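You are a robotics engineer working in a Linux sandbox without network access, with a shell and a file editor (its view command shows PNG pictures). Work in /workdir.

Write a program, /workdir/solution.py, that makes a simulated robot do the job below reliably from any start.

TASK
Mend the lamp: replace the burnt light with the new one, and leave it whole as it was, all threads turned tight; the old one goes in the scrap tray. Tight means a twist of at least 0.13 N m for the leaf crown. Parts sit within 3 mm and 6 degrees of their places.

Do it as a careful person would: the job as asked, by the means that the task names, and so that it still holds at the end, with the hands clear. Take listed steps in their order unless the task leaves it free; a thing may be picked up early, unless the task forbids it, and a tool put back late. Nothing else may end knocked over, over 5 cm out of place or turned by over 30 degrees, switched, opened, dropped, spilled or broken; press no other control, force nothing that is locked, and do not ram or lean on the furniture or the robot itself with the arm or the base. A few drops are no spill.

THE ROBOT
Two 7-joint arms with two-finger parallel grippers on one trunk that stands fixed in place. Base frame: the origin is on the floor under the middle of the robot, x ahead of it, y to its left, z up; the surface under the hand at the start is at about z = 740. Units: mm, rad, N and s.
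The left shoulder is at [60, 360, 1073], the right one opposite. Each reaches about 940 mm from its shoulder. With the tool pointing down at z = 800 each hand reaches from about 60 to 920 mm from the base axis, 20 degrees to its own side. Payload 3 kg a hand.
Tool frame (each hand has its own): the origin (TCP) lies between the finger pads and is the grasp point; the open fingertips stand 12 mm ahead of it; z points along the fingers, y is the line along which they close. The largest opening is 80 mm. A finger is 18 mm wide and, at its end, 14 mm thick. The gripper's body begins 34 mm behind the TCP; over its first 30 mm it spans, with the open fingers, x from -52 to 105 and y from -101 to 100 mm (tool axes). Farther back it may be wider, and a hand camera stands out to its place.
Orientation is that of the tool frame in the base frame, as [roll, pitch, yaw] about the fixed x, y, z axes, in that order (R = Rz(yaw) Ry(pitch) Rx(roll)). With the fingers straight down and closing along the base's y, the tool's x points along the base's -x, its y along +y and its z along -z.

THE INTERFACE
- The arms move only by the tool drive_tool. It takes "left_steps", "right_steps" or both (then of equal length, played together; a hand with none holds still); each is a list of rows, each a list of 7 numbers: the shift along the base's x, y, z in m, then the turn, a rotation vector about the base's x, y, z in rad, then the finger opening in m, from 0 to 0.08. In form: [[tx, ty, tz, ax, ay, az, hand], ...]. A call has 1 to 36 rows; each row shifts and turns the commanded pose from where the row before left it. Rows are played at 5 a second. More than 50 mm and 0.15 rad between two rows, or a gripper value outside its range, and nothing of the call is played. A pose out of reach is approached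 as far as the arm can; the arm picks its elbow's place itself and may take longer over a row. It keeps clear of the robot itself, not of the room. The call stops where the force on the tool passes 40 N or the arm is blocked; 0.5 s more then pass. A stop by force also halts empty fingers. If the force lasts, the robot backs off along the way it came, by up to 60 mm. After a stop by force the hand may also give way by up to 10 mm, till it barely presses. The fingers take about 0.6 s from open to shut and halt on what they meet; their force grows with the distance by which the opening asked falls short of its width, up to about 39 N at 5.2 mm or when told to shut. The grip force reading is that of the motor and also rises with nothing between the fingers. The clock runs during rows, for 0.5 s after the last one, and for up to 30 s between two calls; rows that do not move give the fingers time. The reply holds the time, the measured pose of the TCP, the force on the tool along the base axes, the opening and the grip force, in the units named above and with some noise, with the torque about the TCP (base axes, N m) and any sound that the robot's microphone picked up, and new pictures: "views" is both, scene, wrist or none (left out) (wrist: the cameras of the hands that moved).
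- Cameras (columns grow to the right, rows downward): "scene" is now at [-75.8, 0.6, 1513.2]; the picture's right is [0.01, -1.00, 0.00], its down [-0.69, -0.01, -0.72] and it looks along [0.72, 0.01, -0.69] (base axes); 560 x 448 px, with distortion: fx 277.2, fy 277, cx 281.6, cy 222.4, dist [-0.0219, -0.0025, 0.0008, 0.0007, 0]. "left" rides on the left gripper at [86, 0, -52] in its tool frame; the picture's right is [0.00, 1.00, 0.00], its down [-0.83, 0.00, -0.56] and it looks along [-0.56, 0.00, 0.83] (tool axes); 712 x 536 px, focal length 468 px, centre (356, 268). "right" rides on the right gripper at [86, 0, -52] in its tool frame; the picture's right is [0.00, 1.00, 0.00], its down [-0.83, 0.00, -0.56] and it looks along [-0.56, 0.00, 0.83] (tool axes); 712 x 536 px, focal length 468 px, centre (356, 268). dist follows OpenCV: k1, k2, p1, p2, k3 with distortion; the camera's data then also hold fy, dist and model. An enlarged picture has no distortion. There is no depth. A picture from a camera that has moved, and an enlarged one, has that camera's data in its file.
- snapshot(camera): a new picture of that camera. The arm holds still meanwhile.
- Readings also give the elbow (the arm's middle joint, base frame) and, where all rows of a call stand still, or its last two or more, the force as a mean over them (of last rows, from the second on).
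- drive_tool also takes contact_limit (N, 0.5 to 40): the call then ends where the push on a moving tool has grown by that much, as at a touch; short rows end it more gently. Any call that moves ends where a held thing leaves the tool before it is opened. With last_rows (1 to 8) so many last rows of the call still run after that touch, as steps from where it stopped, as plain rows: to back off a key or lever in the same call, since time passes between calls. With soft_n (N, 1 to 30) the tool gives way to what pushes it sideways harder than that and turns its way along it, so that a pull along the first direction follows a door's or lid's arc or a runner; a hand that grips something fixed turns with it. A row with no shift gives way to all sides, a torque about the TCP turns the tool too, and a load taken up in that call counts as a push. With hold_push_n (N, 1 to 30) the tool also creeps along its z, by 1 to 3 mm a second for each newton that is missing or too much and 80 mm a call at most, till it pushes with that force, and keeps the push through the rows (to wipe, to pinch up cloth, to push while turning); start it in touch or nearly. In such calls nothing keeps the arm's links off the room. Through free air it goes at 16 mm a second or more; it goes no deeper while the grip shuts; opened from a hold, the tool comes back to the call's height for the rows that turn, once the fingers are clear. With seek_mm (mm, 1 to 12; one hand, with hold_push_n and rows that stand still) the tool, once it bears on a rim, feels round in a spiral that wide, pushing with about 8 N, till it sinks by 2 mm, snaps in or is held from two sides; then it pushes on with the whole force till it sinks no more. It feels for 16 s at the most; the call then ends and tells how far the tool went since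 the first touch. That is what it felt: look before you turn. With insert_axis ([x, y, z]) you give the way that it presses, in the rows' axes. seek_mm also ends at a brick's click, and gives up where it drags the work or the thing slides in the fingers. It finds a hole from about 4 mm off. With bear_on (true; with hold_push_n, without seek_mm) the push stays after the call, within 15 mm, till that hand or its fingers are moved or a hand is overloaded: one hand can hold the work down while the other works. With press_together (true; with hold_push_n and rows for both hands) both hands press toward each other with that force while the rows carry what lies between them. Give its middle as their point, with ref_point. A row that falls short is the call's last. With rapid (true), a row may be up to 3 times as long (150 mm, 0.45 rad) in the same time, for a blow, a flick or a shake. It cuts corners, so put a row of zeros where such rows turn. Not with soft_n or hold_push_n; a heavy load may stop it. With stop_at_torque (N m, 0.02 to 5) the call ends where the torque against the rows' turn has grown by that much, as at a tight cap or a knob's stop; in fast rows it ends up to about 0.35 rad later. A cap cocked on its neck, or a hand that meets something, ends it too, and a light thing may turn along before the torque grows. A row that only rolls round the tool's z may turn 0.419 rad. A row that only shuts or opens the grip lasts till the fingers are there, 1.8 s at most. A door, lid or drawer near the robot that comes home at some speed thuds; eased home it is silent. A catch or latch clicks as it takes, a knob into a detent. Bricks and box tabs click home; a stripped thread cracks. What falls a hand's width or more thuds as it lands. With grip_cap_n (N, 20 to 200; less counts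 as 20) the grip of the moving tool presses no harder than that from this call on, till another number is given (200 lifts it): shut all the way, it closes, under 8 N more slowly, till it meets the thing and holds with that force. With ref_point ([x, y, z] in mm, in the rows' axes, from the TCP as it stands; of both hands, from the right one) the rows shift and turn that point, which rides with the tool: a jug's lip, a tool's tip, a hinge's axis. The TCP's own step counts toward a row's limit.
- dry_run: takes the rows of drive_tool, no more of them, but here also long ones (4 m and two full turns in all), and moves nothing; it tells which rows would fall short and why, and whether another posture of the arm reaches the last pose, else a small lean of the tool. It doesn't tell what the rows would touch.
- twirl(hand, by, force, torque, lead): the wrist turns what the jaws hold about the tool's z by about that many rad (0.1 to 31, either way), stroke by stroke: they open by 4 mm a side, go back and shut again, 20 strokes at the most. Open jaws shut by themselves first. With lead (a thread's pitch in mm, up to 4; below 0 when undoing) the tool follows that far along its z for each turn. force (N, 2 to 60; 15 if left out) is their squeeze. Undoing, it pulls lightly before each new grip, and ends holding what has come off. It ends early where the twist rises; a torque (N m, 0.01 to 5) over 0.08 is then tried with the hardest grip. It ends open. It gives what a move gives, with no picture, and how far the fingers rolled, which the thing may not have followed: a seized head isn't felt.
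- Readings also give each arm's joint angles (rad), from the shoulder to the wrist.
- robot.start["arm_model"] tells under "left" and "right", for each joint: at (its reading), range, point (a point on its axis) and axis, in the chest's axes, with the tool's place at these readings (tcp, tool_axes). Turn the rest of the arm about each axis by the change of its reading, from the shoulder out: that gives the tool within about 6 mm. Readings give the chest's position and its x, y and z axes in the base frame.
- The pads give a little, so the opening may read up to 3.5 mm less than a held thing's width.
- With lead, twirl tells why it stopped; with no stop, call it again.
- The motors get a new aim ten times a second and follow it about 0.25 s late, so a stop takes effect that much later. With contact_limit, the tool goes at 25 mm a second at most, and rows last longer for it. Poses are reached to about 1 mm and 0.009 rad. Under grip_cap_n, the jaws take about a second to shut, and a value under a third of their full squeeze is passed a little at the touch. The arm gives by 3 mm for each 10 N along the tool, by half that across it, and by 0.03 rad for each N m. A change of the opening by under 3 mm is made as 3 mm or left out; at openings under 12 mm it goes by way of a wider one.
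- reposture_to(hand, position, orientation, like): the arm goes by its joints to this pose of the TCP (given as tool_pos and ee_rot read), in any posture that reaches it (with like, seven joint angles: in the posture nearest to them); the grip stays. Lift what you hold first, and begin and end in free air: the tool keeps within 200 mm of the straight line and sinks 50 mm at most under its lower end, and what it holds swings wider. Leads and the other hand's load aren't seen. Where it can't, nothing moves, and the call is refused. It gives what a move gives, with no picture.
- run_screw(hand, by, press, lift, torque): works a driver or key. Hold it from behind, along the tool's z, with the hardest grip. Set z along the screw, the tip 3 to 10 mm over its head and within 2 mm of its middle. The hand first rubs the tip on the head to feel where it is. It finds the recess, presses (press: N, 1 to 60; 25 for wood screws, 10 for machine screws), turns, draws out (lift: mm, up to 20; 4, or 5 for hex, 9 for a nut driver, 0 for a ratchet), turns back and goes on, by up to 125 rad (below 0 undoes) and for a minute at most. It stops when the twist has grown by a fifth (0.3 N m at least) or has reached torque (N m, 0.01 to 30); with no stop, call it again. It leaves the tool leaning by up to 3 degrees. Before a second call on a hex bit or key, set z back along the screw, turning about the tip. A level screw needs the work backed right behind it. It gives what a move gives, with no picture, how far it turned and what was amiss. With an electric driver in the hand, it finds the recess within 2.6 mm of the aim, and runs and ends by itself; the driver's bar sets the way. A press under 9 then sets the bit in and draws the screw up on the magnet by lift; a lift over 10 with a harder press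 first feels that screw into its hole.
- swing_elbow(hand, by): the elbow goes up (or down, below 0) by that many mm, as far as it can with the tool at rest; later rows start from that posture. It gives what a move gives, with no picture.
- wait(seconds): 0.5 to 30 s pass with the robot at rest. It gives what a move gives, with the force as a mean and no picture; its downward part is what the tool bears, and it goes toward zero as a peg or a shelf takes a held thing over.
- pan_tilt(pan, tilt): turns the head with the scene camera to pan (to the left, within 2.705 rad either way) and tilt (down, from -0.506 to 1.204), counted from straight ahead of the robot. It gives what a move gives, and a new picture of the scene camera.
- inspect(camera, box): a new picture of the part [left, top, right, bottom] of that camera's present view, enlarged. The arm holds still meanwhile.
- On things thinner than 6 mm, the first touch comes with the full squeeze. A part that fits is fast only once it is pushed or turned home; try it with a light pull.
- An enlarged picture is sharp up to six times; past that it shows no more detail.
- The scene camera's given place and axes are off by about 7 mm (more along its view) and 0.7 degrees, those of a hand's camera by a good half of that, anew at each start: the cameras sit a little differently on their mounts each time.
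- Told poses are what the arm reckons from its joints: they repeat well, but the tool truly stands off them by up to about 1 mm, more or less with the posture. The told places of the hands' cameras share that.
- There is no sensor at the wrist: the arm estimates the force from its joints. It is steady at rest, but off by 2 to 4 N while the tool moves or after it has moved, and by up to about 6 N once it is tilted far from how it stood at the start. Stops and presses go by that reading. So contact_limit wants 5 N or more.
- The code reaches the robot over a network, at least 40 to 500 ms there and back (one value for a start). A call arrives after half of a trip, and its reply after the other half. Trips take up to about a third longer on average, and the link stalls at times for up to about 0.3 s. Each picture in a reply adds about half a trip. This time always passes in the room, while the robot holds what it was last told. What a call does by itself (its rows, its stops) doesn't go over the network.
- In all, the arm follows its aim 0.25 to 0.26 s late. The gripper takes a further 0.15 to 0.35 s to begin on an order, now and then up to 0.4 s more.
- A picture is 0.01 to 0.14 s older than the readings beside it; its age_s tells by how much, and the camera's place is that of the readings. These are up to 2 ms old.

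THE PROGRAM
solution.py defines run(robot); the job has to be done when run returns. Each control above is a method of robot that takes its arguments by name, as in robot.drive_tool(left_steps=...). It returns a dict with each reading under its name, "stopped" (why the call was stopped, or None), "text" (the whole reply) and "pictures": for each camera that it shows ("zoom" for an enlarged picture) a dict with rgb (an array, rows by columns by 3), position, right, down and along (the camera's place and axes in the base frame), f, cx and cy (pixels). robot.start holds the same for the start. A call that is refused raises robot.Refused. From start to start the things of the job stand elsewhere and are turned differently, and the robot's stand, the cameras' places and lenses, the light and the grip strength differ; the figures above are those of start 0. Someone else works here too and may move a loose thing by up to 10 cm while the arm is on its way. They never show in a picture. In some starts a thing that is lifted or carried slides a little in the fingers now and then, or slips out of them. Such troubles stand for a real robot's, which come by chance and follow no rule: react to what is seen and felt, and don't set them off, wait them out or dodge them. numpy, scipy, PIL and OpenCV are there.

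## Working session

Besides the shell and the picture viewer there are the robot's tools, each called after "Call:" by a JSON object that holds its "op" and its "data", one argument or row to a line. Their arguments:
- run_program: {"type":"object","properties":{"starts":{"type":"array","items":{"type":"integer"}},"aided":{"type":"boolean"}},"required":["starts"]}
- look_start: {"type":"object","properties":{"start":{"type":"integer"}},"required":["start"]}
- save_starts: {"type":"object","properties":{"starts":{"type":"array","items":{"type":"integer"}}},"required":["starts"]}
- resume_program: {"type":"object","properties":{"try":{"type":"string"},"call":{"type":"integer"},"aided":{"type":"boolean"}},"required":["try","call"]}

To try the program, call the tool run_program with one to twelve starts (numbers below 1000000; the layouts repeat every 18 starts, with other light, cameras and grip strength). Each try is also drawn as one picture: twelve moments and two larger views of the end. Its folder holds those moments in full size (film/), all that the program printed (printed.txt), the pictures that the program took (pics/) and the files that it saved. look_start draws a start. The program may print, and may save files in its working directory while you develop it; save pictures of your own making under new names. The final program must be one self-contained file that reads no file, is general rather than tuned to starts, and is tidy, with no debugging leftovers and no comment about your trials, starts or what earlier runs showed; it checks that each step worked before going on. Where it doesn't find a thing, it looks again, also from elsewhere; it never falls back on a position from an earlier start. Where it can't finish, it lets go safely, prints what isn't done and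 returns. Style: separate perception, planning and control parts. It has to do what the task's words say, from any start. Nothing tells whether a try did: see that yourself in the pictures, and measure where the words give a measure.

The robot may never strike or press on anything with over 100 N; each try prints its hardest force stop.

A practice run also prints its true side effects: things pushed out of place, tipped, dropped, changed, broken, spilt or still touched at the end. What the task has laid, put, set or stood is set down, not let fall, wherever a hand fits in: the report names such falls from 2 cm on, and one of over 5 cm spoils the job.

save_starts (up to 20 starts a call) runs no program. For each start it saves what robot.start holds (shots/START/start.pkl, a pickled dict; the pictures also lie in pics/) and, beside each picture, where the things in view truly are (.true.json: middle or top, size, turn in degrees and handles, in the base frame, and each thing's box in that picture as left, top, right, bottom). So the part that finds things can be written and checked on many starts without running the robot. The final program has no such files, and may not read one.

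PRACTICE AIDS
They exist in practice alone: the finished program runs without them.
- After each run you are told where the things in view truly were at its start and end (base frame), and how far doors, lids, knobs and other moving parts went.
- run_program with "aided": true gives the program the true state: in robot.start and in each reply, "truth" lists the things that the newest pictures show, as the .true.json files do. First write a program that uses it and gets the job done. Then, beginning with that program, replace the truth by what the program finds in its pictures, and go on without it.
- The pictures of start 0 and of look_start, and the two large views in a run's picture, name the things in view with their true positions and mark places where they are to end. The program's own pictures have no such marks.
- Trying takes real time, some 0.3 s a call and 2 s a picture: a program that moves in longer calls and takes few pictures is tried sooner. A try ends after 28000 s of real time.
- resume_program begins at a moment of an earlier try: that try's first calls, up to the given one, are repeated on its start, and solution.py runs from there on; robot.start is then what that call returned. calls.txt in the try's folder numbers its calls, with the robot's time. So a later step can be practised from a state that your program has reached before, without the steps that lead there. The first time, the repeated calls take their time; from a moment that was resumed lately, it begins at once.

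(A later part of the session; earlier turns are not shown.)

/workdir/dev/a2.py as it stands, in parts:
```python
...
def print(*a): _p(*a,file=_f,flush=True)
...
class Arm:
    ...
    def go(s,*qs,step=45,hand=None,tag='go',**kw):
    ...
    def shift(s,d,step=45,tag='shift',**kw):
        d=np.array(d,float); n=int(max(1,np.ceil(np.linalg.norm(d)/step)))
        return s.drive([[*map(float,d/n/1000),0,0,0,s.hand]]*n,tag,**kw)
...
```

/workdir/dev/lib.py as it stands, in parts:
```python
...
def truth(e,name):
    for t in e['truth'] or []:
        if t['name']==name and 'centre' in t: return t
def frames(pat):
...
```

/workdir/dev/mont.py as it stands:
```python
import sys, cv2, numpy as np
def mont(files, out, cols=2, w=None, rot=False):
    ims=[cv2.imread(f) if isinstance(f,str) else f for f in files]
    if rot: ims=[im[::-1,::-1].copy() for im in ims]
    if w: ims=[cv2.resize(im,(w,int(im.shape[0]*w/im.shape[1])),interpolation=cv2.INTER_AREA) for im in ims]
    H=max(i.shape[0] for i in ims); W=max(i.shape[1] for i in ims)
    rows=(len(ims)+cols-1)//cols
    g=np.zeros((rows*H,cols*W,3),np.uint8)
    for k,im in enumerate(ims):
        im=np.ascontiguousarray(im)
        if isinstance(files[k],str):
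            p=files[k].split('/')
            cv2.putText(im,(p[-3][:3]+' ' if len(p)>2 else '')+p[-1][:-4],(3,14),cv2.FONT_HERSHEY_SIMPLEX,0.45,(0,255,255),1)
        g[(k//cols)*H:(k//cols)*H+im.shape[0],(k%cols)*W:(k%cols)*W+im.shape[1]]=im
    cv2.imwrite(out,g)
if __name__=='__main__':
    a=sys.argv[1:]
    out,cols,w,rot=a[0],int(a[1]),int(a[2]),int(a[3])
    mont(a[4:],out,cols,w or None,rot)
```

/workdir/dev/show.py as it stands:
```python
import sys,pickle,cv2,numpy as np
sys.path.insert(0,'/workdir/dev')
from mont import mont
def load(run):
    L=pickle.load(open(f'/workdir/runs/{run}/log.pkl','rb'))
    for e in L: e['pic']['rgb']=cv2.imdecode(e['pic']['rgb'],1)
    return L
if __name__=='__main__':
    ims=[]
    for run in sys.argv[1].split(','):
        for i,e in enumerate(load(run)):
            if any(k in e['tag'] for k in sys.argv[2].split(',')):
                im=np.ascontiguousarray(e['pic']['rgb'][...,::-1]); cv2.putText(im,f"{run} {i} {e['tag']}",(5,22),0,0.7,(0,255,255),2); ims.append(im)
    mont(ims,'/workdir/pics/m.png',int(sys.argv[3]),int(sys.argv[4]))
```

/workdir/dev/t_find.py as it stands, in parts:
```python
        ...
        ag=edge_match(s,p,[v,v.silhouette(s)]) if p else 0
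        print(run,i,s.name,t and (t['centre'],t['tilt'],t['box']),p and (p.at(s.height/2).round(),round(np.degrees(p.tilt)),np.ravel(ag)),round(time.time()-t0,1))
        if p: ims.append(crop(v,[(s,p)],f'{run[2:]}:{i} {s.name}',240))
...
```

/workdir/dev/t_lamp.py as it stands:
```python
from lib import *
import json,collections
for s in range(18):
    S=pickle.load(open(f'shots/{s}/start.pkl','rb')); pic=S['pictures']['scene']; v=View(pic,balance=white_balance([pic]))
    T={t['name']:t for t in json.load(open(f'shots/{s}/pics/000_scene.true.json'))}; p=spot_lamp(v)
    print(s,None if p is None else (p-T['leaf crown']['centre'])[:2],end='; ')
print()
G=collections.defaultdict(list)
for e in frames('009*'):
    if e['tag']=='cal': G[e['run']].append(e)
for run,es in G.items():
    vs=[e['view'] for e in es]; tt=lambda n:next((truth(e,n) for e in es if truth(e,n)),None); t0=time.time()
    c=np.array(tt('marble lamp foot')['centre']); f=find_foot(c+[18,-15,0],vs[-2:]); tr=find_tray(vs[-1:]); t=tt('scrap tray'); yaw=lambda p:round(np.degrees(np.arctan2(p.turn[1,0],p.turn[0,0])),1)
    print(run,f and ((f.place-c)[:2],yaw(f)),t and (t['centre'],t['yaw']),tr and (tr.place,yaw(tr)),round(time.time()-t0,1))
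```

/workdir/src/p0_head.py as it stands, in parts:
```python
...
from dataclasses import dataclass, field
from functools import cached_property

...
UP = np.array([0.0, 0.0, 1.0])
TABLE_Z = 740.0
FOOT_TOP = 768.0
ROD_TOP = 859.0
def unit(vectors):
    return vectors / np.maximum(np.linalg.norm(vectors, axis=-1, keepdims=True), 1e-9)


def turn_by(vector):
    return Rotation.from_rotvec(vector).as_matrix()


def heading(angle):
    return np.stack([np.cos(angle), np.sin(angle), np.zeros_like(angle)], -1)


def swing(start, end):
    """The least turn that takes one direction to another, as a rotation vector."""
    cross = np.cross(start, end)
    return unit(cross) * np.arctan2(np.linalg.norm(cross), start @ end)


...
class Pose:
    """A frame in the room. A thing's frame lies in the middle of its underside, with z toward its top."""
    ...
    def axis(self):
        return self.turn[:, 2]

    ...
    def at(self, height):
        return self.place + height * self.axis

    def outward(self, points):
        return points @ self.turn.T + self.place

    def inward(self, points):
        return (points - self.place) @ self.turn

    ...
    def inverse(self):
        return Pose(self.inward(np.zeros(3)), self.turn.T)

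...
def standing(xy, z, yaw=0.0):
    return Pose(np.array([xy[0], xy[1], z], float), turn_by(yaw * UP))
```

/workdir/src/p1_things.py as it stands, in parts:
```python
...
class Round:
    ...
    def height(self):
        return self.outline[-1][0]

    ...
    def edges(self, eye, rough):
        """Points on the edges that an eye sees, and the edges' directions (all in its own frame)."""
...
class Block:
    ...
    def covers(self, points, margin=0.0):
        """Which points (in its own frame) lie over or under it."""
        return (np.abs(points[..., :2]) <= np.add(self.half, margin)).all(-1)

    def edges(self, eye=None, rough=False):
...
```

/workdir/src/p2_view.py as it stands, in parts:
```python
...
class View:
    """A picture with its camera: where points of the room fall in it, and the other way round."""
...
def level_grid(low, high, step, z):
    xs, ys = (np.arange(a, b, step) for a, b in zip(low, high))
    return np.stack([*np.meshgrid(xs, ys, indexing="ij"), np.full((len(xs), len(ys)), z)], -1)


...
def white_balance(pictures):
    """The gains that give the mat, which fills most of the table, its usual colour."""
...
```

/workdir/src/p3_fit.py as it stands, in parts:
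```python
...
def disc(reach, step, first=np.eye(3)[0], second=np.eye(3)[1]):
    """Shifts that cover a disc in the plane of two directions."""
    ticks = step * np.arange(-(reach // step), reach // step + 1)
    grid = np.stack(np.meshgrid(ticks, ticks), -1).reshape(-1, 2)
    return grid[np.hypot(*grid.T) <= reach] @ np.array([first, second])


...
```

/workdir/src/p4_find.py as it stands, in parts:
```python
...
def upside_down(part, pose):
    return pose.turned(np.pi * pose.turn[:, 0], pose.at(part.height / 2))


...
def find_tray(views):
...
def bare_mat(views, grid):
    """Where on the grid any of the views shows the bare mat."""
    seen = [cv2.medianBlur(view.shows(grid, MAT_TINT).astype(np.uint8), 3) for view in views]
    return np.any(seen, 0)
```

```bash
cd /workdir && sed -i "s/,t\['box'\]//" dev/t_find.py && sed -i "s/000_scene.true.json'))}/000_scene.true.json'))['things']}/" dev/t_lamp.py; python3 dev/t_lamp.py > /tmp/a.txt 2>&1 & python3 dev/t_find.py 2>&1| sed 's/array//g'; wait; sed 's/np.float64//g;s/array//g' /tmp/a.txt
```

```text
008_start0 67 frosted diffuser ([779.0, 166.0, 768.0], 67) (([778., 167., 764.]), 104, ([136.6 ,   0.69])) 10.6
008_start0 76 frosted diffuser ([798.0, 149.0, 764.0], 106) (([803., 149., 757.]), 100, ([86.21,  0.53])) 7.9
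008_start0 77 leaf crown ([757.0, 174.0, 760.0], 68) (([757., 175., 752.]), 71, ([59.7 ,  0.61])) 0.6
008_start0 68 citrine shade ([724.0, 238.0, 768.0], 90) (([741., 248., 768.]), 86, ([33.64,  0.31])) 0.8
008_start11 77 brass collar ([820.0, 15.0, 754.0], 160) (([821.,  17., 747.]), 0, ([130.41,   0.71])) 2.7
008_start11 77 leaf crown ([795.0, 44.0, 754.0], 89) None 0.4
008_start11 76 frosted diffuser ([751.0, 22.0, 757.0], 90) (([751.,  22., 758.]), 90, ([218.4 ,   0.78])) 4.0
008_start11 76 new light ([773.0, -26.0, 748.0], 0) (([773., -27., 748.]), 0, ([196.2 ,   0.79])) 2.5
008_start11 76 brass collar ([820.0, 15.0, 754.0], 160) (([821.,  18., 746.]), 0, ([105.12,   0.62])) 2.6
008_start11 76 leaf crown ([795.0, 44.0, 754.0], 89) None 0.5
009_start5 31 frosted diffuser ([804.0, 387.0, 757.0], 90) (([804., 387., 759.]), 90, ([184.95,   0.85])) 2.7
009_start5 5 new light ([754.0, -18.0, 748.0], 0) (([754., -18., 749.]), 0, ([187.5 ,   0.82])) 0.4
009_start5 4 new light ([754.0, -18.0, 748.0], 0) None 0.7
009_start5 2 new light ([754.0, -18.0, 748.0], 0) (([754., -17., 748.]), 0, ([182.5 ,   0.81])) 0.4
009_start5 26 brass collar ([679.0, 334.0, 747.0], 0) (([730.,  99., 789.]), 91, ([30.02,  0.33])) 4.6
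009_start5 26 burnt light ([735.0, 110.0, 776.0], 0) None 0.1
009_start6 46 burnt light None (([574.,  57., 748.]), 0, ([197.62,   0.83])) 0.8
009_start6 42 burnt light ([528.0, 95.0, 755.0], 134) (([528.,  95., 748.]), 0, ([110.22,   0.53])) 0.6
009_start6 42 new light ([520.0, 119.0, 748.0], 0) (([520., 119., 748.]), 0, ([185.67,   0.75])) 0.6
009_start6 42 leaf crown ([495.0, 272.0, 762.0], 0) (([494., 272., 762.]), 0, ([53.33,  0.6 ])) 0.4
009_start6 42 frosted diffuser None None 0.6
009_start6 42 citrine shade ([681.0, 326.0, 776.0], 0) None 0.1
009_start6 42 brass collar ([575.0, 383.0, 747.0], 0) None 2.3
009_start6 32 frosted diffuser None None 3.0
009_start6 32 brass collar ([575.0, 383.0, 747.0], 0) None 3.2
0 [-29. -18.]; 1 [ 3. -6.]; 2 [ 13. -14.]; 3 [-15.  -6.]; 4 [1. 4.]; 5 [-13.  -6.]; 6 [7. 4.]; 7 [1. 2.]; 8 [-9. 12.]; 9 [-33.   2.]; 10 [-15.  -4.]; 11 [-7. -2.]; 12 [-13.   0.]; 13 [7. 8.]; 14 [-31.  -8.]; 15 [-15. -12.]; 16 [17.  0.]; 17 [-19. -14.]; 
009_start0 (([-0.46, -0.78]), (-0.0)) ([725.0, -40.0, 751.0], -90.0) (([724.57, -41.22, 739.99]), (89.9)) 1.4
009_start1 (([-0.82, -0.4 ]), (-0.1)) ([625.0, -240.0, 751.0], -90.0) (([ 623.5 , -239.69,  739.99]), (89.7)) 1.2
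009_start10 (([-0.61, -0.5 ]), (0.1)) ([676.0, -25.0, 751.0], -130.0) (([675.37, -25.53, 739.99]), (50.1)) 1.2
009_start11 (([-0.62, -0.89]), (0.0)) ([807.0, -127.0, 751.0], -109.0) (([ 806.43, -127.6 ,  739.99]), (70.4)) 1.3
009_start2 (([-0.66, -0.13]), (0.1)) ([644.0, -128.0, 751.0], 126.0) (([ 643.57, -127.53,  739.99]), (126.2)) 1.5
009_start3 (([0.35, 0.39]), (0.1)) ([761.0, -230.0, 751.0], -56.0) (([ 761.35, -230.  ,  739.99]), (124.2)) 1.4
009_start4 (([ 0.53, -0.58]), (0.1)) ([775.0, -90.0, 751.0], -90.0) (([776.11, -89.18, 739.99]), (90.1)) 1.2
009_start5 (([ 0.06, -0.37]), (-0.1)) ([725.0, -140.0, 751.0], -90.0) (([ 724.59, -140.86,  740.  ]), (89.8)) 1.2
009_start6 (([-0.09, -0.35]), (0.1)) ([519.0, -16.0, 751.0], -107.0) (([520.16, -14.24, 740.  ]), (73.3)) 1.2
009_start7 (([-0.05, -1.13]), (0.1)) ([675.0, -240.0, 751.0], -90.0) (([ 674.49, -241.51,  740.  ]), (89.9)) 1.2
009_start8 (([-0.11,  0.97]), (0.2)) ([598.0, -68.0, 751.0], 178.0) (([598.43, -66.27, 739.99]), (178.1)) 1.2
009_start9 (([0.4 , 0.91]), (0.2)) ([704.0, -53.0, 751.0], -88.0) (([704.39, -51.84, 740.  ]), (91.7)) 1.3
```

```bash
cd /workdir && cat > src/p5_plan.py <<'E'


# ======================================================================================
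# Planning
#
# A posture is (x, y, z, azimuth, lean). The fingers close along a level line and point down, leaning
# toward the azimuth; the hand's camera is on that side too.
# ======================================================================================

@dataclass(frozen=True)
class Hold:
    """How a part is best held, and where it meets a close fit on its way down the rod."""
    tips: float         # height of the fingertips over its underside
    lean: float
    leans: tuple        # the range of leans at which it can be put on the lamp
    mouth: float        # height of its underside where the close fit begins


HOLDS = {CROWN: Hold(5.0, 0.0, (-0.04, 0.04), ROD_TOP), COLLAR: Hold(5.8, 0.1, (-0.15, 0.45), ROD_TOP),
         SHADE: Hold(46.0, 0.1, (-0.15, 0.45), 829.0), DIFFUSER: Hold(44.5, 0.6, (0.35, 0.9), 801.0),
         BURNT_LIGHT: Hold(2.2, 0.7, (0.62, 0.88), ROD_TOP), NEW_LIGHT: Hold(2.6, 0.7, (0.62, 0.88), ROD_TOP)}
LOOKING_DOWN = 0.62     # the lean at which the camera looks straight down
CAMERA_PLACE = np.array([86.0, 0.0, -52.0])


def posture_at(place, azimuth, lean):
    return np.array([*place, azimuth, lean], float)


def moved(posture, shift):
    return posture + [*shift, 0, 0]


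def at_height(posture, z):
    return moved(posture, (z - posture[2]) * UP)


def tool_pose(posture):
    return Pose(posture[:3], turn_by(posture[3] * UP) @ turn_by([0, -posture[4], 0]) * [1, -1, -1])


def tip_depth(lean):
    """How far the fingertips reach under the TCP."""
    return 12 * np.cos(lean) + 9 * abs(np.sin(lean))


@lru_cache
def hand_boxes(gap):
    """The hand, with a little to spare around its body, as rounded boxes: middles, half sizes, roundings."""
    boxes = [(0, 0, -67, 22, 103, 35, 8), (-41, 0, -63, 13, 18, 20, 3), (93, 0, -64, 20, 18, 19, 12),
             (52, 0, -84, 30, 10, 14, 8), (0, 0, -180, 50, 50, 80, 30)]
    for side in (-1, 1):
        boxes += [(0, side * (gap / 2 + 7), 3, 9, 7, 9, 1), (0, side * (gap / 2 + 17), -20, 10, 9, 14, 6)]
    boxes = np.array(boxes, float)
    return boxes[:, :3], boxes[:, 3:6] - boxes[:, 6:], boxes[:, 6]


def hand_depth(lean):
    """How far the whole hand reaches under the TCP."""
    middles, halves, roundings = hand_boxes(0)
    down = np.array([-np.sin(lean), 0, np.cos(lean)])
    return (middles @ down + halves @ abs(down) + roundings).max()


def hand_distance(points, gap):
    """How far points (in the tool's frame) are from the hand."""
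    middles, halves, roundings = hand_boxes(gap)
    beyond = abs(points[:, None] - middles) - halves
    return (np.linalg.norm(np.maximum(beyond, 0), axis=2) + np.minimum(beyond.max(2), 0) - roundings).min(1)


@lru_cache
def hand_skin(gap):
    """Points all over the hand, in the tool's frame."""
    points = np.mgrid[-60:121:12, -108:109:12, -264:13:12].reshape(3, -1).T
    return points[abs(hand_distance(points, gap) + 3) < 6]


class Reach:
    """What postures an arm can take."""

    def __init__(self, side):
        self.sign = 1 if side == "left" else -1
        self.shoulder = np.array([60.0, 360.0 * self.sign, 1073.0])
        self.home = posture_at((400, 500 * self.sign, 1090), 1.2 * self.sign, 0)

    def radial(self, place):
        return np.arctan2(*(place[:2] - self.shoulder[:2])[::-1])

    def distance(self, places):
        return np.linalg.norm(places[..., :2] - self.shoulder[:2], axis=-1)

    def wrist(self, tool):
        """Where the forearm ends, and how far the hand is rolled against it."""
        arm = (tool.at(-207) - self.shoulder) @ tool.turn
        return tool.outward(-88 * unit(arm * [1, 1, 0]) - 207 * UP), self.sign * np.arctan2(arm[1], arm[0])

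    def unwound(self, posture):
        """The same pose, with the azimuth that lies within the wrist's range."""
        middle = self.radial(posture) + 2.35 * self.sign
        return posture_at(posture[:3], middle + wrapped(posture[3] - middle), posture[4])

    def allows(self, posture, spare=0.0):
        wrist, roll = self.wrist(tool_pose(posture))
        turned = self.sign * (posture[3] - self.radial(posture))
        return (300 < np.linalg.norm(wrist - self.shoulder) < 719.4 - spare
                and -0.42 < turned + wrapped(roll - turned) < 5.1)

    def clearance(self, posture, gap, cloud):
        """The room that the hand and the wrist leave to the table and to a cloud of points."""
        tool = tool_pose(posture)
        wrist, near = self.wrist(tool)[0], tool.inward(cloud)
        near = near[((near - [30, 0, -110]) ** 2).sum(1) < 210 ** 2]
        return min(hand_distance(near, gap).min(initial=50), tool.place[2] - hand_depth(posture[4]) - TABLE_Z,
                   np.linalg.norm(cloud - wrist, axis=1).min() - 68, wrist[2] - 68 - TABLE_Z)


class World:
    """Where everything was last seen."""

    def __init__(self):
        self.foot = self.tray = None
        self.parts = {}
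        self.grid = level_grid((250, -700), (1200, 900), 8, TABLE_Z)
        self.room = np.zeros(self.grid.shape[:2])       # distance to the mat's edge or to a strange thing
        self.strangers = np.array([[2000.0, 0, TABLE_Z]])

    @property
    def rod(self):
        return standing(self.foot.place, FOOT_TOP)

    def on_rod(self, pose):
        return np.hypot(*(pose.place - self.foot.place)[:2]) < 13 and pose.tilt < 0.5

    def in_tray(self, part, pose):
        middle = self.tray.inward(pose.at(part.height / 2))
        return TRAY.covers(middle, -8) and middle[2] < TRAY.height

    def cleats(self):
        return [(CLEAT, self.foot @ place) for place in CLEAT_PLACES]

    def map_table(self, bare):
        """Take all that is neither bare mat nor a known thing for something tall."""
        for block, pose, margin in ((FOOT, self.foot, 45), (TRAY, self.tray, 30)):
            bare = bare | block.covers(pose.inward(self.grid), margin)
        bare = cv2.morphologyEx(bare.astype(np.uint8), cv2.MORPH_OPEN, np.ones((3, 3)))
        regions = cv2.connectedComponents(bare, connectivity=4)[1]
        mat = (regions == regions[FOOT.covers(self.foot.inward(self.grid))][0]).astype(np.uint8)
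        mat = cv2.morphologyEx(mat, cv2.MORPH_CLOSE, np.ones((7, 7)))
        table = cv2.erode(cv2.fillConvexPoly(np.zeros_like(mat), cv2.convexHull(cv2.findNonZero(mat)), 1), np.ones((3, 3)))
        behind = self.grid[..., 0] > self.foot.place[0]
        border = (cv2.dilate(mat, np.ones((3, 3))) > mat) & ((table > 0) | behind & (abs(self.grid[..., 1] - self.foot.place[1]) < 250))
        self.room = 8 * cv2.distanceTransform(mat, cv2.DIST_L2, 5)
        self.strangers = (self.grid[border][::2] + np.arange(0, 280, 25)[:, None, None] * UP).reshape(-1, 3)

    def cloud(self):
        """Points on everything that a hand has to keep clear of."""
        points = [self.strangers] + [pose.outward(part.skin * [scale, scale, 1])
                                     for part, pose in self.parts.items() for scale in (0.5, 1)]
        if self.foot is not None:
            top = level_grid((-50, -50), (51, 51), 10, FOOT_TOP - TABLE_Z).reshape(-1, 3)
            points += [self.foot.outward(top), self.rod.outward(ROD.skin)]
            points += [pose.outward(cleat.edges()[0][::2]) for cleat, pose in self.cleats()]
        if self.tray is not None:
            points += [self.tray.outward(TRAY.edges()[0] * scale) for scale in ([1, 1, 1], [0.9, 0.88, 1], [0.88, 0.86, 0.5])]
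        return np.concatenate(points)

    def floor(self, middle, reach):
        """A 4 mm grid of the places around a point where a part could rest; the others have no height."""
        floor = level_grid(middle[:2] - reach, middle[:2] + reach, 4, TABLE_Z)
        cells = np.clip(np.round((floor - self.grid[0, 0])[..., :2] / 8), 0, np.array(self.room.shape) - 1).astype(int)
        on_mat = cv2.dilate(self.room, np.ones((3, 3)))[cells[..., 0], cells[..., 1]] > 0
        grounds = [FOOT.covers(self.foot.inward(floor)), TRAY.covers(self.tray.inward(floor)), on_mat]
        floor[..., 2] = np.select(grounds, [FOOT_TOP, TRAY_FLOOR, TABLE_Z], np.nan)
        return floor


def path_through(postures, step=35.0):
    """Postures along straight stretches, no farther apart than a row may go."""
    path = []
    for start, end in itertools.pairwise(postures):
        rows = int(np.ceil(max(np.linalg.norm((end - start)[:3]) / step, np.hypot(*(end - start)[3:]) / 0.13) - 0.02))
        path += list(np.linspace(start, end, rows + 1)[1:])
    return path or [postures[-1]]


def routes(reach, start, goal, gap, cloud, load):
    """Free paths between two postures, the lowest and most direct first. Load is (part, pose in hand) or None."""
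    def room(posture):
        free = reach.clearance(posture, gap, cloud)
        if load is not None:
            part, points = load[0], (tool_pose(posture) @ load[1]).inward(cloud)
            free = min(free, np.maximum(np.hypot(*points.T[:2]) - part.radius,
                                        abs(points[:, 2] - part.height / 2) - part.height / 2).min())
        return free

    def drawn_in(posture):
        """The hand upright, and near enough to the shoulder to spin freely."""
        place = tool_pose(posture).at(-100) * [1, 1, 0] + posture[2] * UP
        spare = np.clip(reach.distance(place), 460, 660) - reach.distance(place)
        return posture_at(place + spare * heading(reach.radial(place)), posture[3], 0)

    least = min(15, room(start) - 2, max(room(goal) - 2, 0))
    lowest = max(start[2], goal[2])
    for z in sorted({max(lowest, z) for z in (0, 850, 900, 950, 1010)}):
        high = [at_height(start, z), at_height(goal, z)]
        detours = [[], [drawn_in(posture) for posture in high]]
        for detour in detours[bool(abs(goal[3] - start[3]) > 1.6 and max(abs(start[4]), abs(goal[4])) > 0.3):]:
            path = path_through([start, high[0], *detour, high[1], goal])
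            if all(reach.allows(posture, -4) for posture in path[2:]) and all(room(posture) > least for posture in path):
                yield path


def opening_for(part):
    return min(80, round(2 * part.radius) + 18)


def upright_lean(in_hand):
    """The lean at which a held part is upright."""
    return np.arctan2(in_hand.axis[0], -in_hand.axis[2])


def rests(part, in_hand):
    """The ways to set a held part on the table, the most upright first: (penalty, lean)."""
    for quarters, short in itertools.product((0, 1, -1, 2), (0, 0.1, 0.2, 0.3)):
        lean = wrapped(upright_lean(in_hand) + quarters * np.pi / 2)
        lean -= short * np.sign(lean)
        if -0.85 < lean < 1.05 and short < (0.25 if quarters else 0.35):
            pose = tool_pose(posture_at((0, 0, 0), 0, lean)) @ in_hand
            if -pose.outward(part.skin)[:, 2].min() > hand_depth(lean) + 1:
                yield 6 * abs(quarters) + 8 * short, lean


def grips(reach, part, pose, cloud):
    """Free postures to take a part by, with their costs, the best first. A fallen part is taken so as to right it."""
    hold, radial, options = HOLDS[part], reach.radial(pose.place), []
    level = np.sin(pose.tilt) < 0.15
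    lying_way = np.arctan2(pose.axis[1], pose.axis[0])
    leans = np.arange(0, 0.9, 0.1) if pose.tilt < 0.15 else np.arange(-0.8, 1.05, 0.1)
    for way, lean, higher, aside in itertools.product([radial] if level else [lying_way, lying_way + np.pi],
                                                      leans, (0, 2, 4), (0, 3, -3, 6)):
        turn = tool_pose(posture_at((0, 0, 0), way, lean)).turn
        end = pose if pose.axis @ turn[:, 2] < 0 else upside_down(part, pose)
        slant = np.arctan2(end.axis @ turn[:, 0], -end.axis @ turn[:, 2])
        tips = hold.tips if end is pose else {COLLAR: 2.2, CROWN: 30}.get(part, hold.tips)
        back = np.copysign(aside + 4.5 * abs(np.sin(slant)), slant) * unit(np.cross(turn[:, 1], end.axis))
        place = end.at(tips + higher + tip_depth(slant)) + back
        penalty, _ = next(rests(part, Pose(place, turn).inverse() @ pose), (30, 0))
        cost = penalty + 0.4 * higher + 0.3 * abs(aside) + 2 * abs(slant - hold.lean) / (1 + 3 * (pose.tilt > 0.15))
        for spin in np.arange(-12, 12) * np.pi / 12 if level else [0]:
            posture = reach.unwound(posture_at(Pose(place).turned(spin * UP, pose.place).place, way + spin, lean))
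            if abs(slant) < 1.2:
                options.append((cost + 0.3 * abs(posture[3] - radial), posture))
    for cost, posture in sorted(options, key=lambda option: option[0]):
        if reach.allows(posture) and all(reach.clearance(moved(posture, rise * UP), opening_for(part), cloud) > 1
                                         for rise in (0, 15, 35)):
            yield cost, posture


def carrying(in_hand, azimuth, lean, point, place):
    """The posture that brings a point of a held part (in its own frame) to a place."""
    return posture_at(place - (tool_pose(posture_at((0, 0, 0), azimuth, lean)) @ in_hand).outward(point), azimuth, lean)


def placements(reach, part, in_hand, spots, azimuth, cloud):
    """Free postures that set a held part down on one of the spots, as upright as can be and near that azimuth."""
    for (_, lean), spin, spot in itertools.product(rests(part, in_hand), (0, 0.3, -0.3, 0.7, 1.4, -1.4, np.pi), spots):
        posture = carrying(in_hand, azimuth + spin + np.pi * (lean < -0.2), lean, part.height / 2 * UP, spot)
        sunk = spot[2] - (tool_pose(posture) @ in_hand).outward(part.skin)[:, 2].min()
        posture = reach.unwound(moved(posture, sunk * UP))
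        if reach.allows(posture, 8) and reach.clearance(posture, opening_for(part), cloud) > 1:
            yield posture


def parking_spots(world, part, reaches, near, reserved):
    """Roomy spots on the bare mat, in easy reach of those arms and out of the way of the reserved postures."""
    spots = world.grid[::3, ::3][world.room[::3, ::3] > 60]
    rooms = [world.room[::3, ::3][world.room[::3, ::3] > 60] - 50, np.linalg.norm(spots - world.foot.place, axis=1) - 100,
             np.linalg.norm(spots - world.tray.place, axis=1) - 70]
    rooms += [np.linalg.norm((spots - pose.at(other.height / 2))[:, :2], axis=1) - 45 for other, pose in world.parts.items()]
    rooms += [205 - abs(reach.distance(spots) - 560) for reach in reaches]
    costs = np.linalg.norm((spots - near)[:, :2], axis=1) - 12 * np.minimum(np.min(rooms, 0), 65)
    free = (spot for spot in spots[costs.argsort()]
            if all(reach.clearance(posture, 80, spot + part.skin) > 20 for reach, posture in reserved))
    return list(itertools.islice(free, 12))


def tray_spots(tray):
    shifts = disc(20, 10)
    return [tray.outward(shift) + (TRAY_FLOOR - TABLE_Z) * UP for shift in sorted(shifts, key=np.linalg.norm) if abs(shift[1]) < 15]


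def pull_postures(puller, holder, world):
    """Pairs of postures: one hand around the burnt light, one fingertip of the other on the foot beside it."""
    rod, cloud, options = world.rod, world.cloud(), []
    for turn, lean, apart, side in itertools.product(np.arange(-2.2, 0.1, 0.1), (0.72, 0.8), np.arange(2.3, 3.5, 0.15), (-1, 1)):
        way = puller.radial(rod.place) + turn * puller.sign
        pull = puller.unwound(posture_at(rod.at(HOLDS[BURNT_LIGHT].tips + tip_depth(lean)) - 3 * heading(way), way, lean))
        way += apart * puller.sign
        press = rod.at(tip_depth(0.8)) - 33 * heading(way) + side * 47 * heading(way + np.pi / 2)
        press = holder.unwound(posture_at(press, way, 0.8))
        strain = turn ** 2 + wrapped(way - holder.radial(press)) ** 2
        options.append((strain + 3 * abs(heading(way) @ world.foot.turn).max() + 3 * lean, pull, press))
    for _, pull, press in sorted(options, key=lambda option: option[0]):
        if (puller.allows(pull, 8) and holder.allows(press, 8) and puller.clearance(pull, opening_for(BURNT_LIGHT), cloud) > 1
                and holder.clearance(moved(press, 5 * UP), 80, cloud) > 3
                and hand_distance(tool_pose(pull).inward(tool_pose(press).outward(hand_skin(80))), 28).min() > 10):
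            yield pull, press


def lookout(reach, place, height, aside=0.0):
    """The posture from which the camera, at that height over a place, has it well in view."""
    azimuth = reach.radial(place)
    camera = place + height * (UP - 0.2 * heading(azimuth) + aside * heading(azimuth + np.pi / 2))
    return carrying(Pose(np.zeros(3)), azimuth + 0.2 * aside, LOOKING_DOWN, CAMERA_PLACE, camera)


def calibration_postures(reach, place):
    """Postures, well above everything, that show the mat around a place from many sides."""
    azimuth = reach.radial(place)
    middle = standing(place - 110 * heading(azimuth), 1000).place
    return ([posture_at(middle, azimuth + reach.sign * turn, 0) for turn in (np.pi, np.pi / 2, 0)]
            + [posture_at(middle + aside * heading(azimuth + reach.sign * np.pi / 2) - 20 * UP, azimuth + 0.1 * reach.sign, LOOKING_DOWN)
               for aside in (110, -110)])
E
python3 - <<'E'
s=open('/workdir/src/p0_head.py').read().replace("import cached_property","import cached_property, lru_cache").replace('''def swing(''','''def wrapped(angle):
    return (angle + np.pi) % (2 * np.pi) - np.pi


def swing(''')
open('/workdir/src/p0_head.py','w').write(s)
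E
python3 --version; cat > dev/t_plan.py <<'E'
from lib import *
import json,collections
G=collections.defaultdict(list); D=[]
for e in frames('009*'):
    if e['tag'] in('cal','start'): G[e['run']].append(e)
    D.append(Pose(e['p'],e['R']).inward(np.array(e['pic']['position'])))
print('cam in tool',np.mean(D,0),np.std(D,0),np.abs(D-np.mean(D,0)).max(0),e['pic']['down'])
L,R=Reach('left'),Reach('right'); ims=[]
pl=np.array([637.2,162,785,3.883,.72]); pr=np.array([643.15,103.7,782,.7416,.8])
print('tested pair',[hand_distance(tool_pose(pl+[0,0,dz,0,0]).inward(tool_pose(pr).outward(hand_skin(80))),28).min() for dz in (0,20)])
for run,es in G.items():
    S=pickle.load(open(f'shots/{run[9:]}/start.pkl','rb')); pic=S['pictures']['scene']; vs=[e['view'] for e in es]
    W=World(); W.foot=standing(truth(es[-1],'marble lamp foot')['centre'],740); W.tray=find_tray(vs[-1:])
    bare=bare_mat(vs+[View(pic,balance=white_balance([pic]))],W.grid); W.map_table(bare)
    W.parts={BURNT_LIGHT:W.rod,NEW_LIGHT:standing(truth(es[-1],'new light')['centre'],740)}; t0=time.time()
    pair=next(pull_postures(L,R,W),None); t1=time.time()-t0
    for p in (CROWN,COLLAR,SHADE,DIFFUSER): W.parts[p]=standing(W.rod.place,p.seat)
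    out=[]
    for p in (CROWN,COLLAR,SHADE,DIFFUSER):
        c,g=next(grips(L,p,W.parts[p],W.cloud())); ih=tool_pose(g).inverse()@W.parts.pop(p)
        q=next(placements(L,p,ih,parking_spots(W,p,[L],W.rod.place,zip((L,R),pair) and list(zip((L,R),pair))),g[3],W.cloud())); W.parts[p]=tool_pose(q)@ih; out.append((g[2].round(1),g[4].round(2)))
    gn=next(grips(L,NEW_LIGHT,W.parts[NEW_LIGHT],W.cloud()),None)
    rt=next(routes(L,moved(q,60*UP),at_height(pair[0],885),46,W.cloud(),None),None)
    print(run,W.foot.place[:2],pair[0][3:],pair[1][3:],np.ravel(out),gn and (round(gn[0],1),gn[1][3:]),rt and len(rt),len(W.cloud()),round(t1,1),round(time.time()-t0,1))
    im=np.dstack([bare*120,(W.room>0)*90,bare*0]).astype(np.uint8); im=cv2.resize(im,None,fx=2,fy=2,interpolation=0)
    for P,col in ((W.cloud(),(0,0,255)),(tool_pose(pair[0]).outward(hand_skin(28)),(0,255,255)),(tool_pose(pair[1]).outward(hand_skin(80)),(255,255,255))):
        ij=np.clip(((P-W.grid[0,0])[:,:2]/4).astype(int),0,np.array(im.shape[:2])-1); im[ij[:,0],ij[:,1]]=col
    ims.append(im[::-1,::-1])
mont(ims,'pics/m.png',4)
E
python3 dev/t_plan.py 2>&1 | sed 's/np.float64//g;s/array//g'
```

```text
Python 3.13.15
cam in tool [ 86.4    0.09 -53.04] [0.23 0.3  0.29] [1.34 2.44 2.12] [ 0.81 -0.16  0.56]
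tested pair [(17.01421897890979), (17.0142667170393)]
009_start0 [735. 210.] [5.16 0.72] [-4.65  0.8 ] [866.    0.  853.6   0.1 828.1   0.3 827.5   0.6] ((0.0), ([-0.35,  0.7 ])) None 3141 0.1 0.7
009_start1 [635.  10.] [4.94 0.72] [-4.88  0.8 ] [866.    0.  853.6   0.1 828.1   0.3 827.5   0.6] ((0.0), ([-0.68,  0.7 ])) None 5673 0.1 0.5
009_start10 [785. 160.] [5.01 0.72] [-4.8  0.8] [866.    0.  853.6   0.1 828.1   0.3 827.5   0.6] ((0.0), ([-0.39,  0.7 ])) None 3597 0.1 0.5
009_start11 [785.  10.] [4.83 0.72] [-4.98  0.8 ] [866.    0.  853.6   0.1 828.1   0.3 827.5   0.6] ((0.2), ([-0.77,  0.6 ])) 9 5553 0.1 0.5
009_start2 [685. 110.] [5.   0.72] [-4.81  0.8 ] [866.    0.  853.6   0.1 828.1   0.3 827.5   0.6] ((0.0), ([-0.57,  0.7 ])) None 4545 0.1 0.5
009_start3 [785.  10.] [4.83 0.72] [-4.98  0.8 ] [866.    0.  853.6   0.1 828.1   0.3 827.5   0.6] ((0.4), ([-0.09,  0.6 ])) None 3249 0.1 0.5
009_start4 [785. 160.] [5.01 0.72] [-4.8  0.8] [866.    0.  853.6   0.1 828.1   0.3 827.5   0.6] ((0.2), ([-0.49,  0.8 ])) None 3105 0.1 0.5
009_start5 [735. 110.] [5.03 0.72] [-4.79  0.8 ] [866.    0.  853.6   0.1 828.1   0.3 827.5   0.6] ((0.1), ([-0.24,  0.7 ])) None 3621 0.1 0.5
009_start6 [635. 160.] [5.15 0.72] [-4.67  0.8 ] [866.    0.  853.6   0.1 828.1   0.3 827.5   0.6] ((0.2), ([-0.49,  0.6 ])) None 3609 0.1 0.6
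009_start7 [685.  10.] [4.87 0.72] [-4.94  0.8 ] [866.    0.  853.6   0.1 828.1   0.3 827.5   0.6] ((0.2), ([0.11, 0.7 ])) None 3273 0.1 0.5
009_start8 [635. 160.] [5.15 0.72] [-4.67  0.8 ] [866.    0.  853.6   0.1 828.1   0.3 827.5   0.6] ((0.0), ([-0.48,  0.7 ])) None 4737 0.1 0.5
009_start9 [735. 110.] [5.03 0.72] [-4.79  0.8 ] [866.    0.  853.6   0.1 828.1   0.3 827.5   0.6] ((0.0), ([-0.44,  0.7 ])) None 4509 0.1 0.5
```

```bash
cd /workdir && ls && ls src dev runs | head -120 && wc -l src/*.py
```

```text
dev
pics
runs
shots
solution.py
src
start0
dev:
a1.py
a2.py
e1.py
e2.py
e3.py
e4.py
e5.py
lib.py
lying.py
mont.py
mounts.pkl
pick.py
show.py
slides.py
t_cal.py
t_col.py
t_find.py
t_hand.py
t_lamp.py
t_plan.py
t_prof.py
t_sh.py
v5.py
xlib.py

runs:
002_start1
003_start2
004_start2
005_start2
006_start2
007_start3
008_start0
008_start11
008_start6
008_start7
009_start0
009_start1
009_start10
009_start11
009_start2
009_start3
009_start4
009_start5
009_start6
009_start7
009_start8
009_start9

src:
p0_head.py
p1_things.py
p2_view.py
p3_fit.py
p4_find.py
p5_plan.py
   83 src/p0_head.py
  124 src/p1_things.py
  181 src/p2_view.py
   90 src/p3_fit.py
  120 src/p4_find.py
  324 src/p5_plan.py
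  922 total
```

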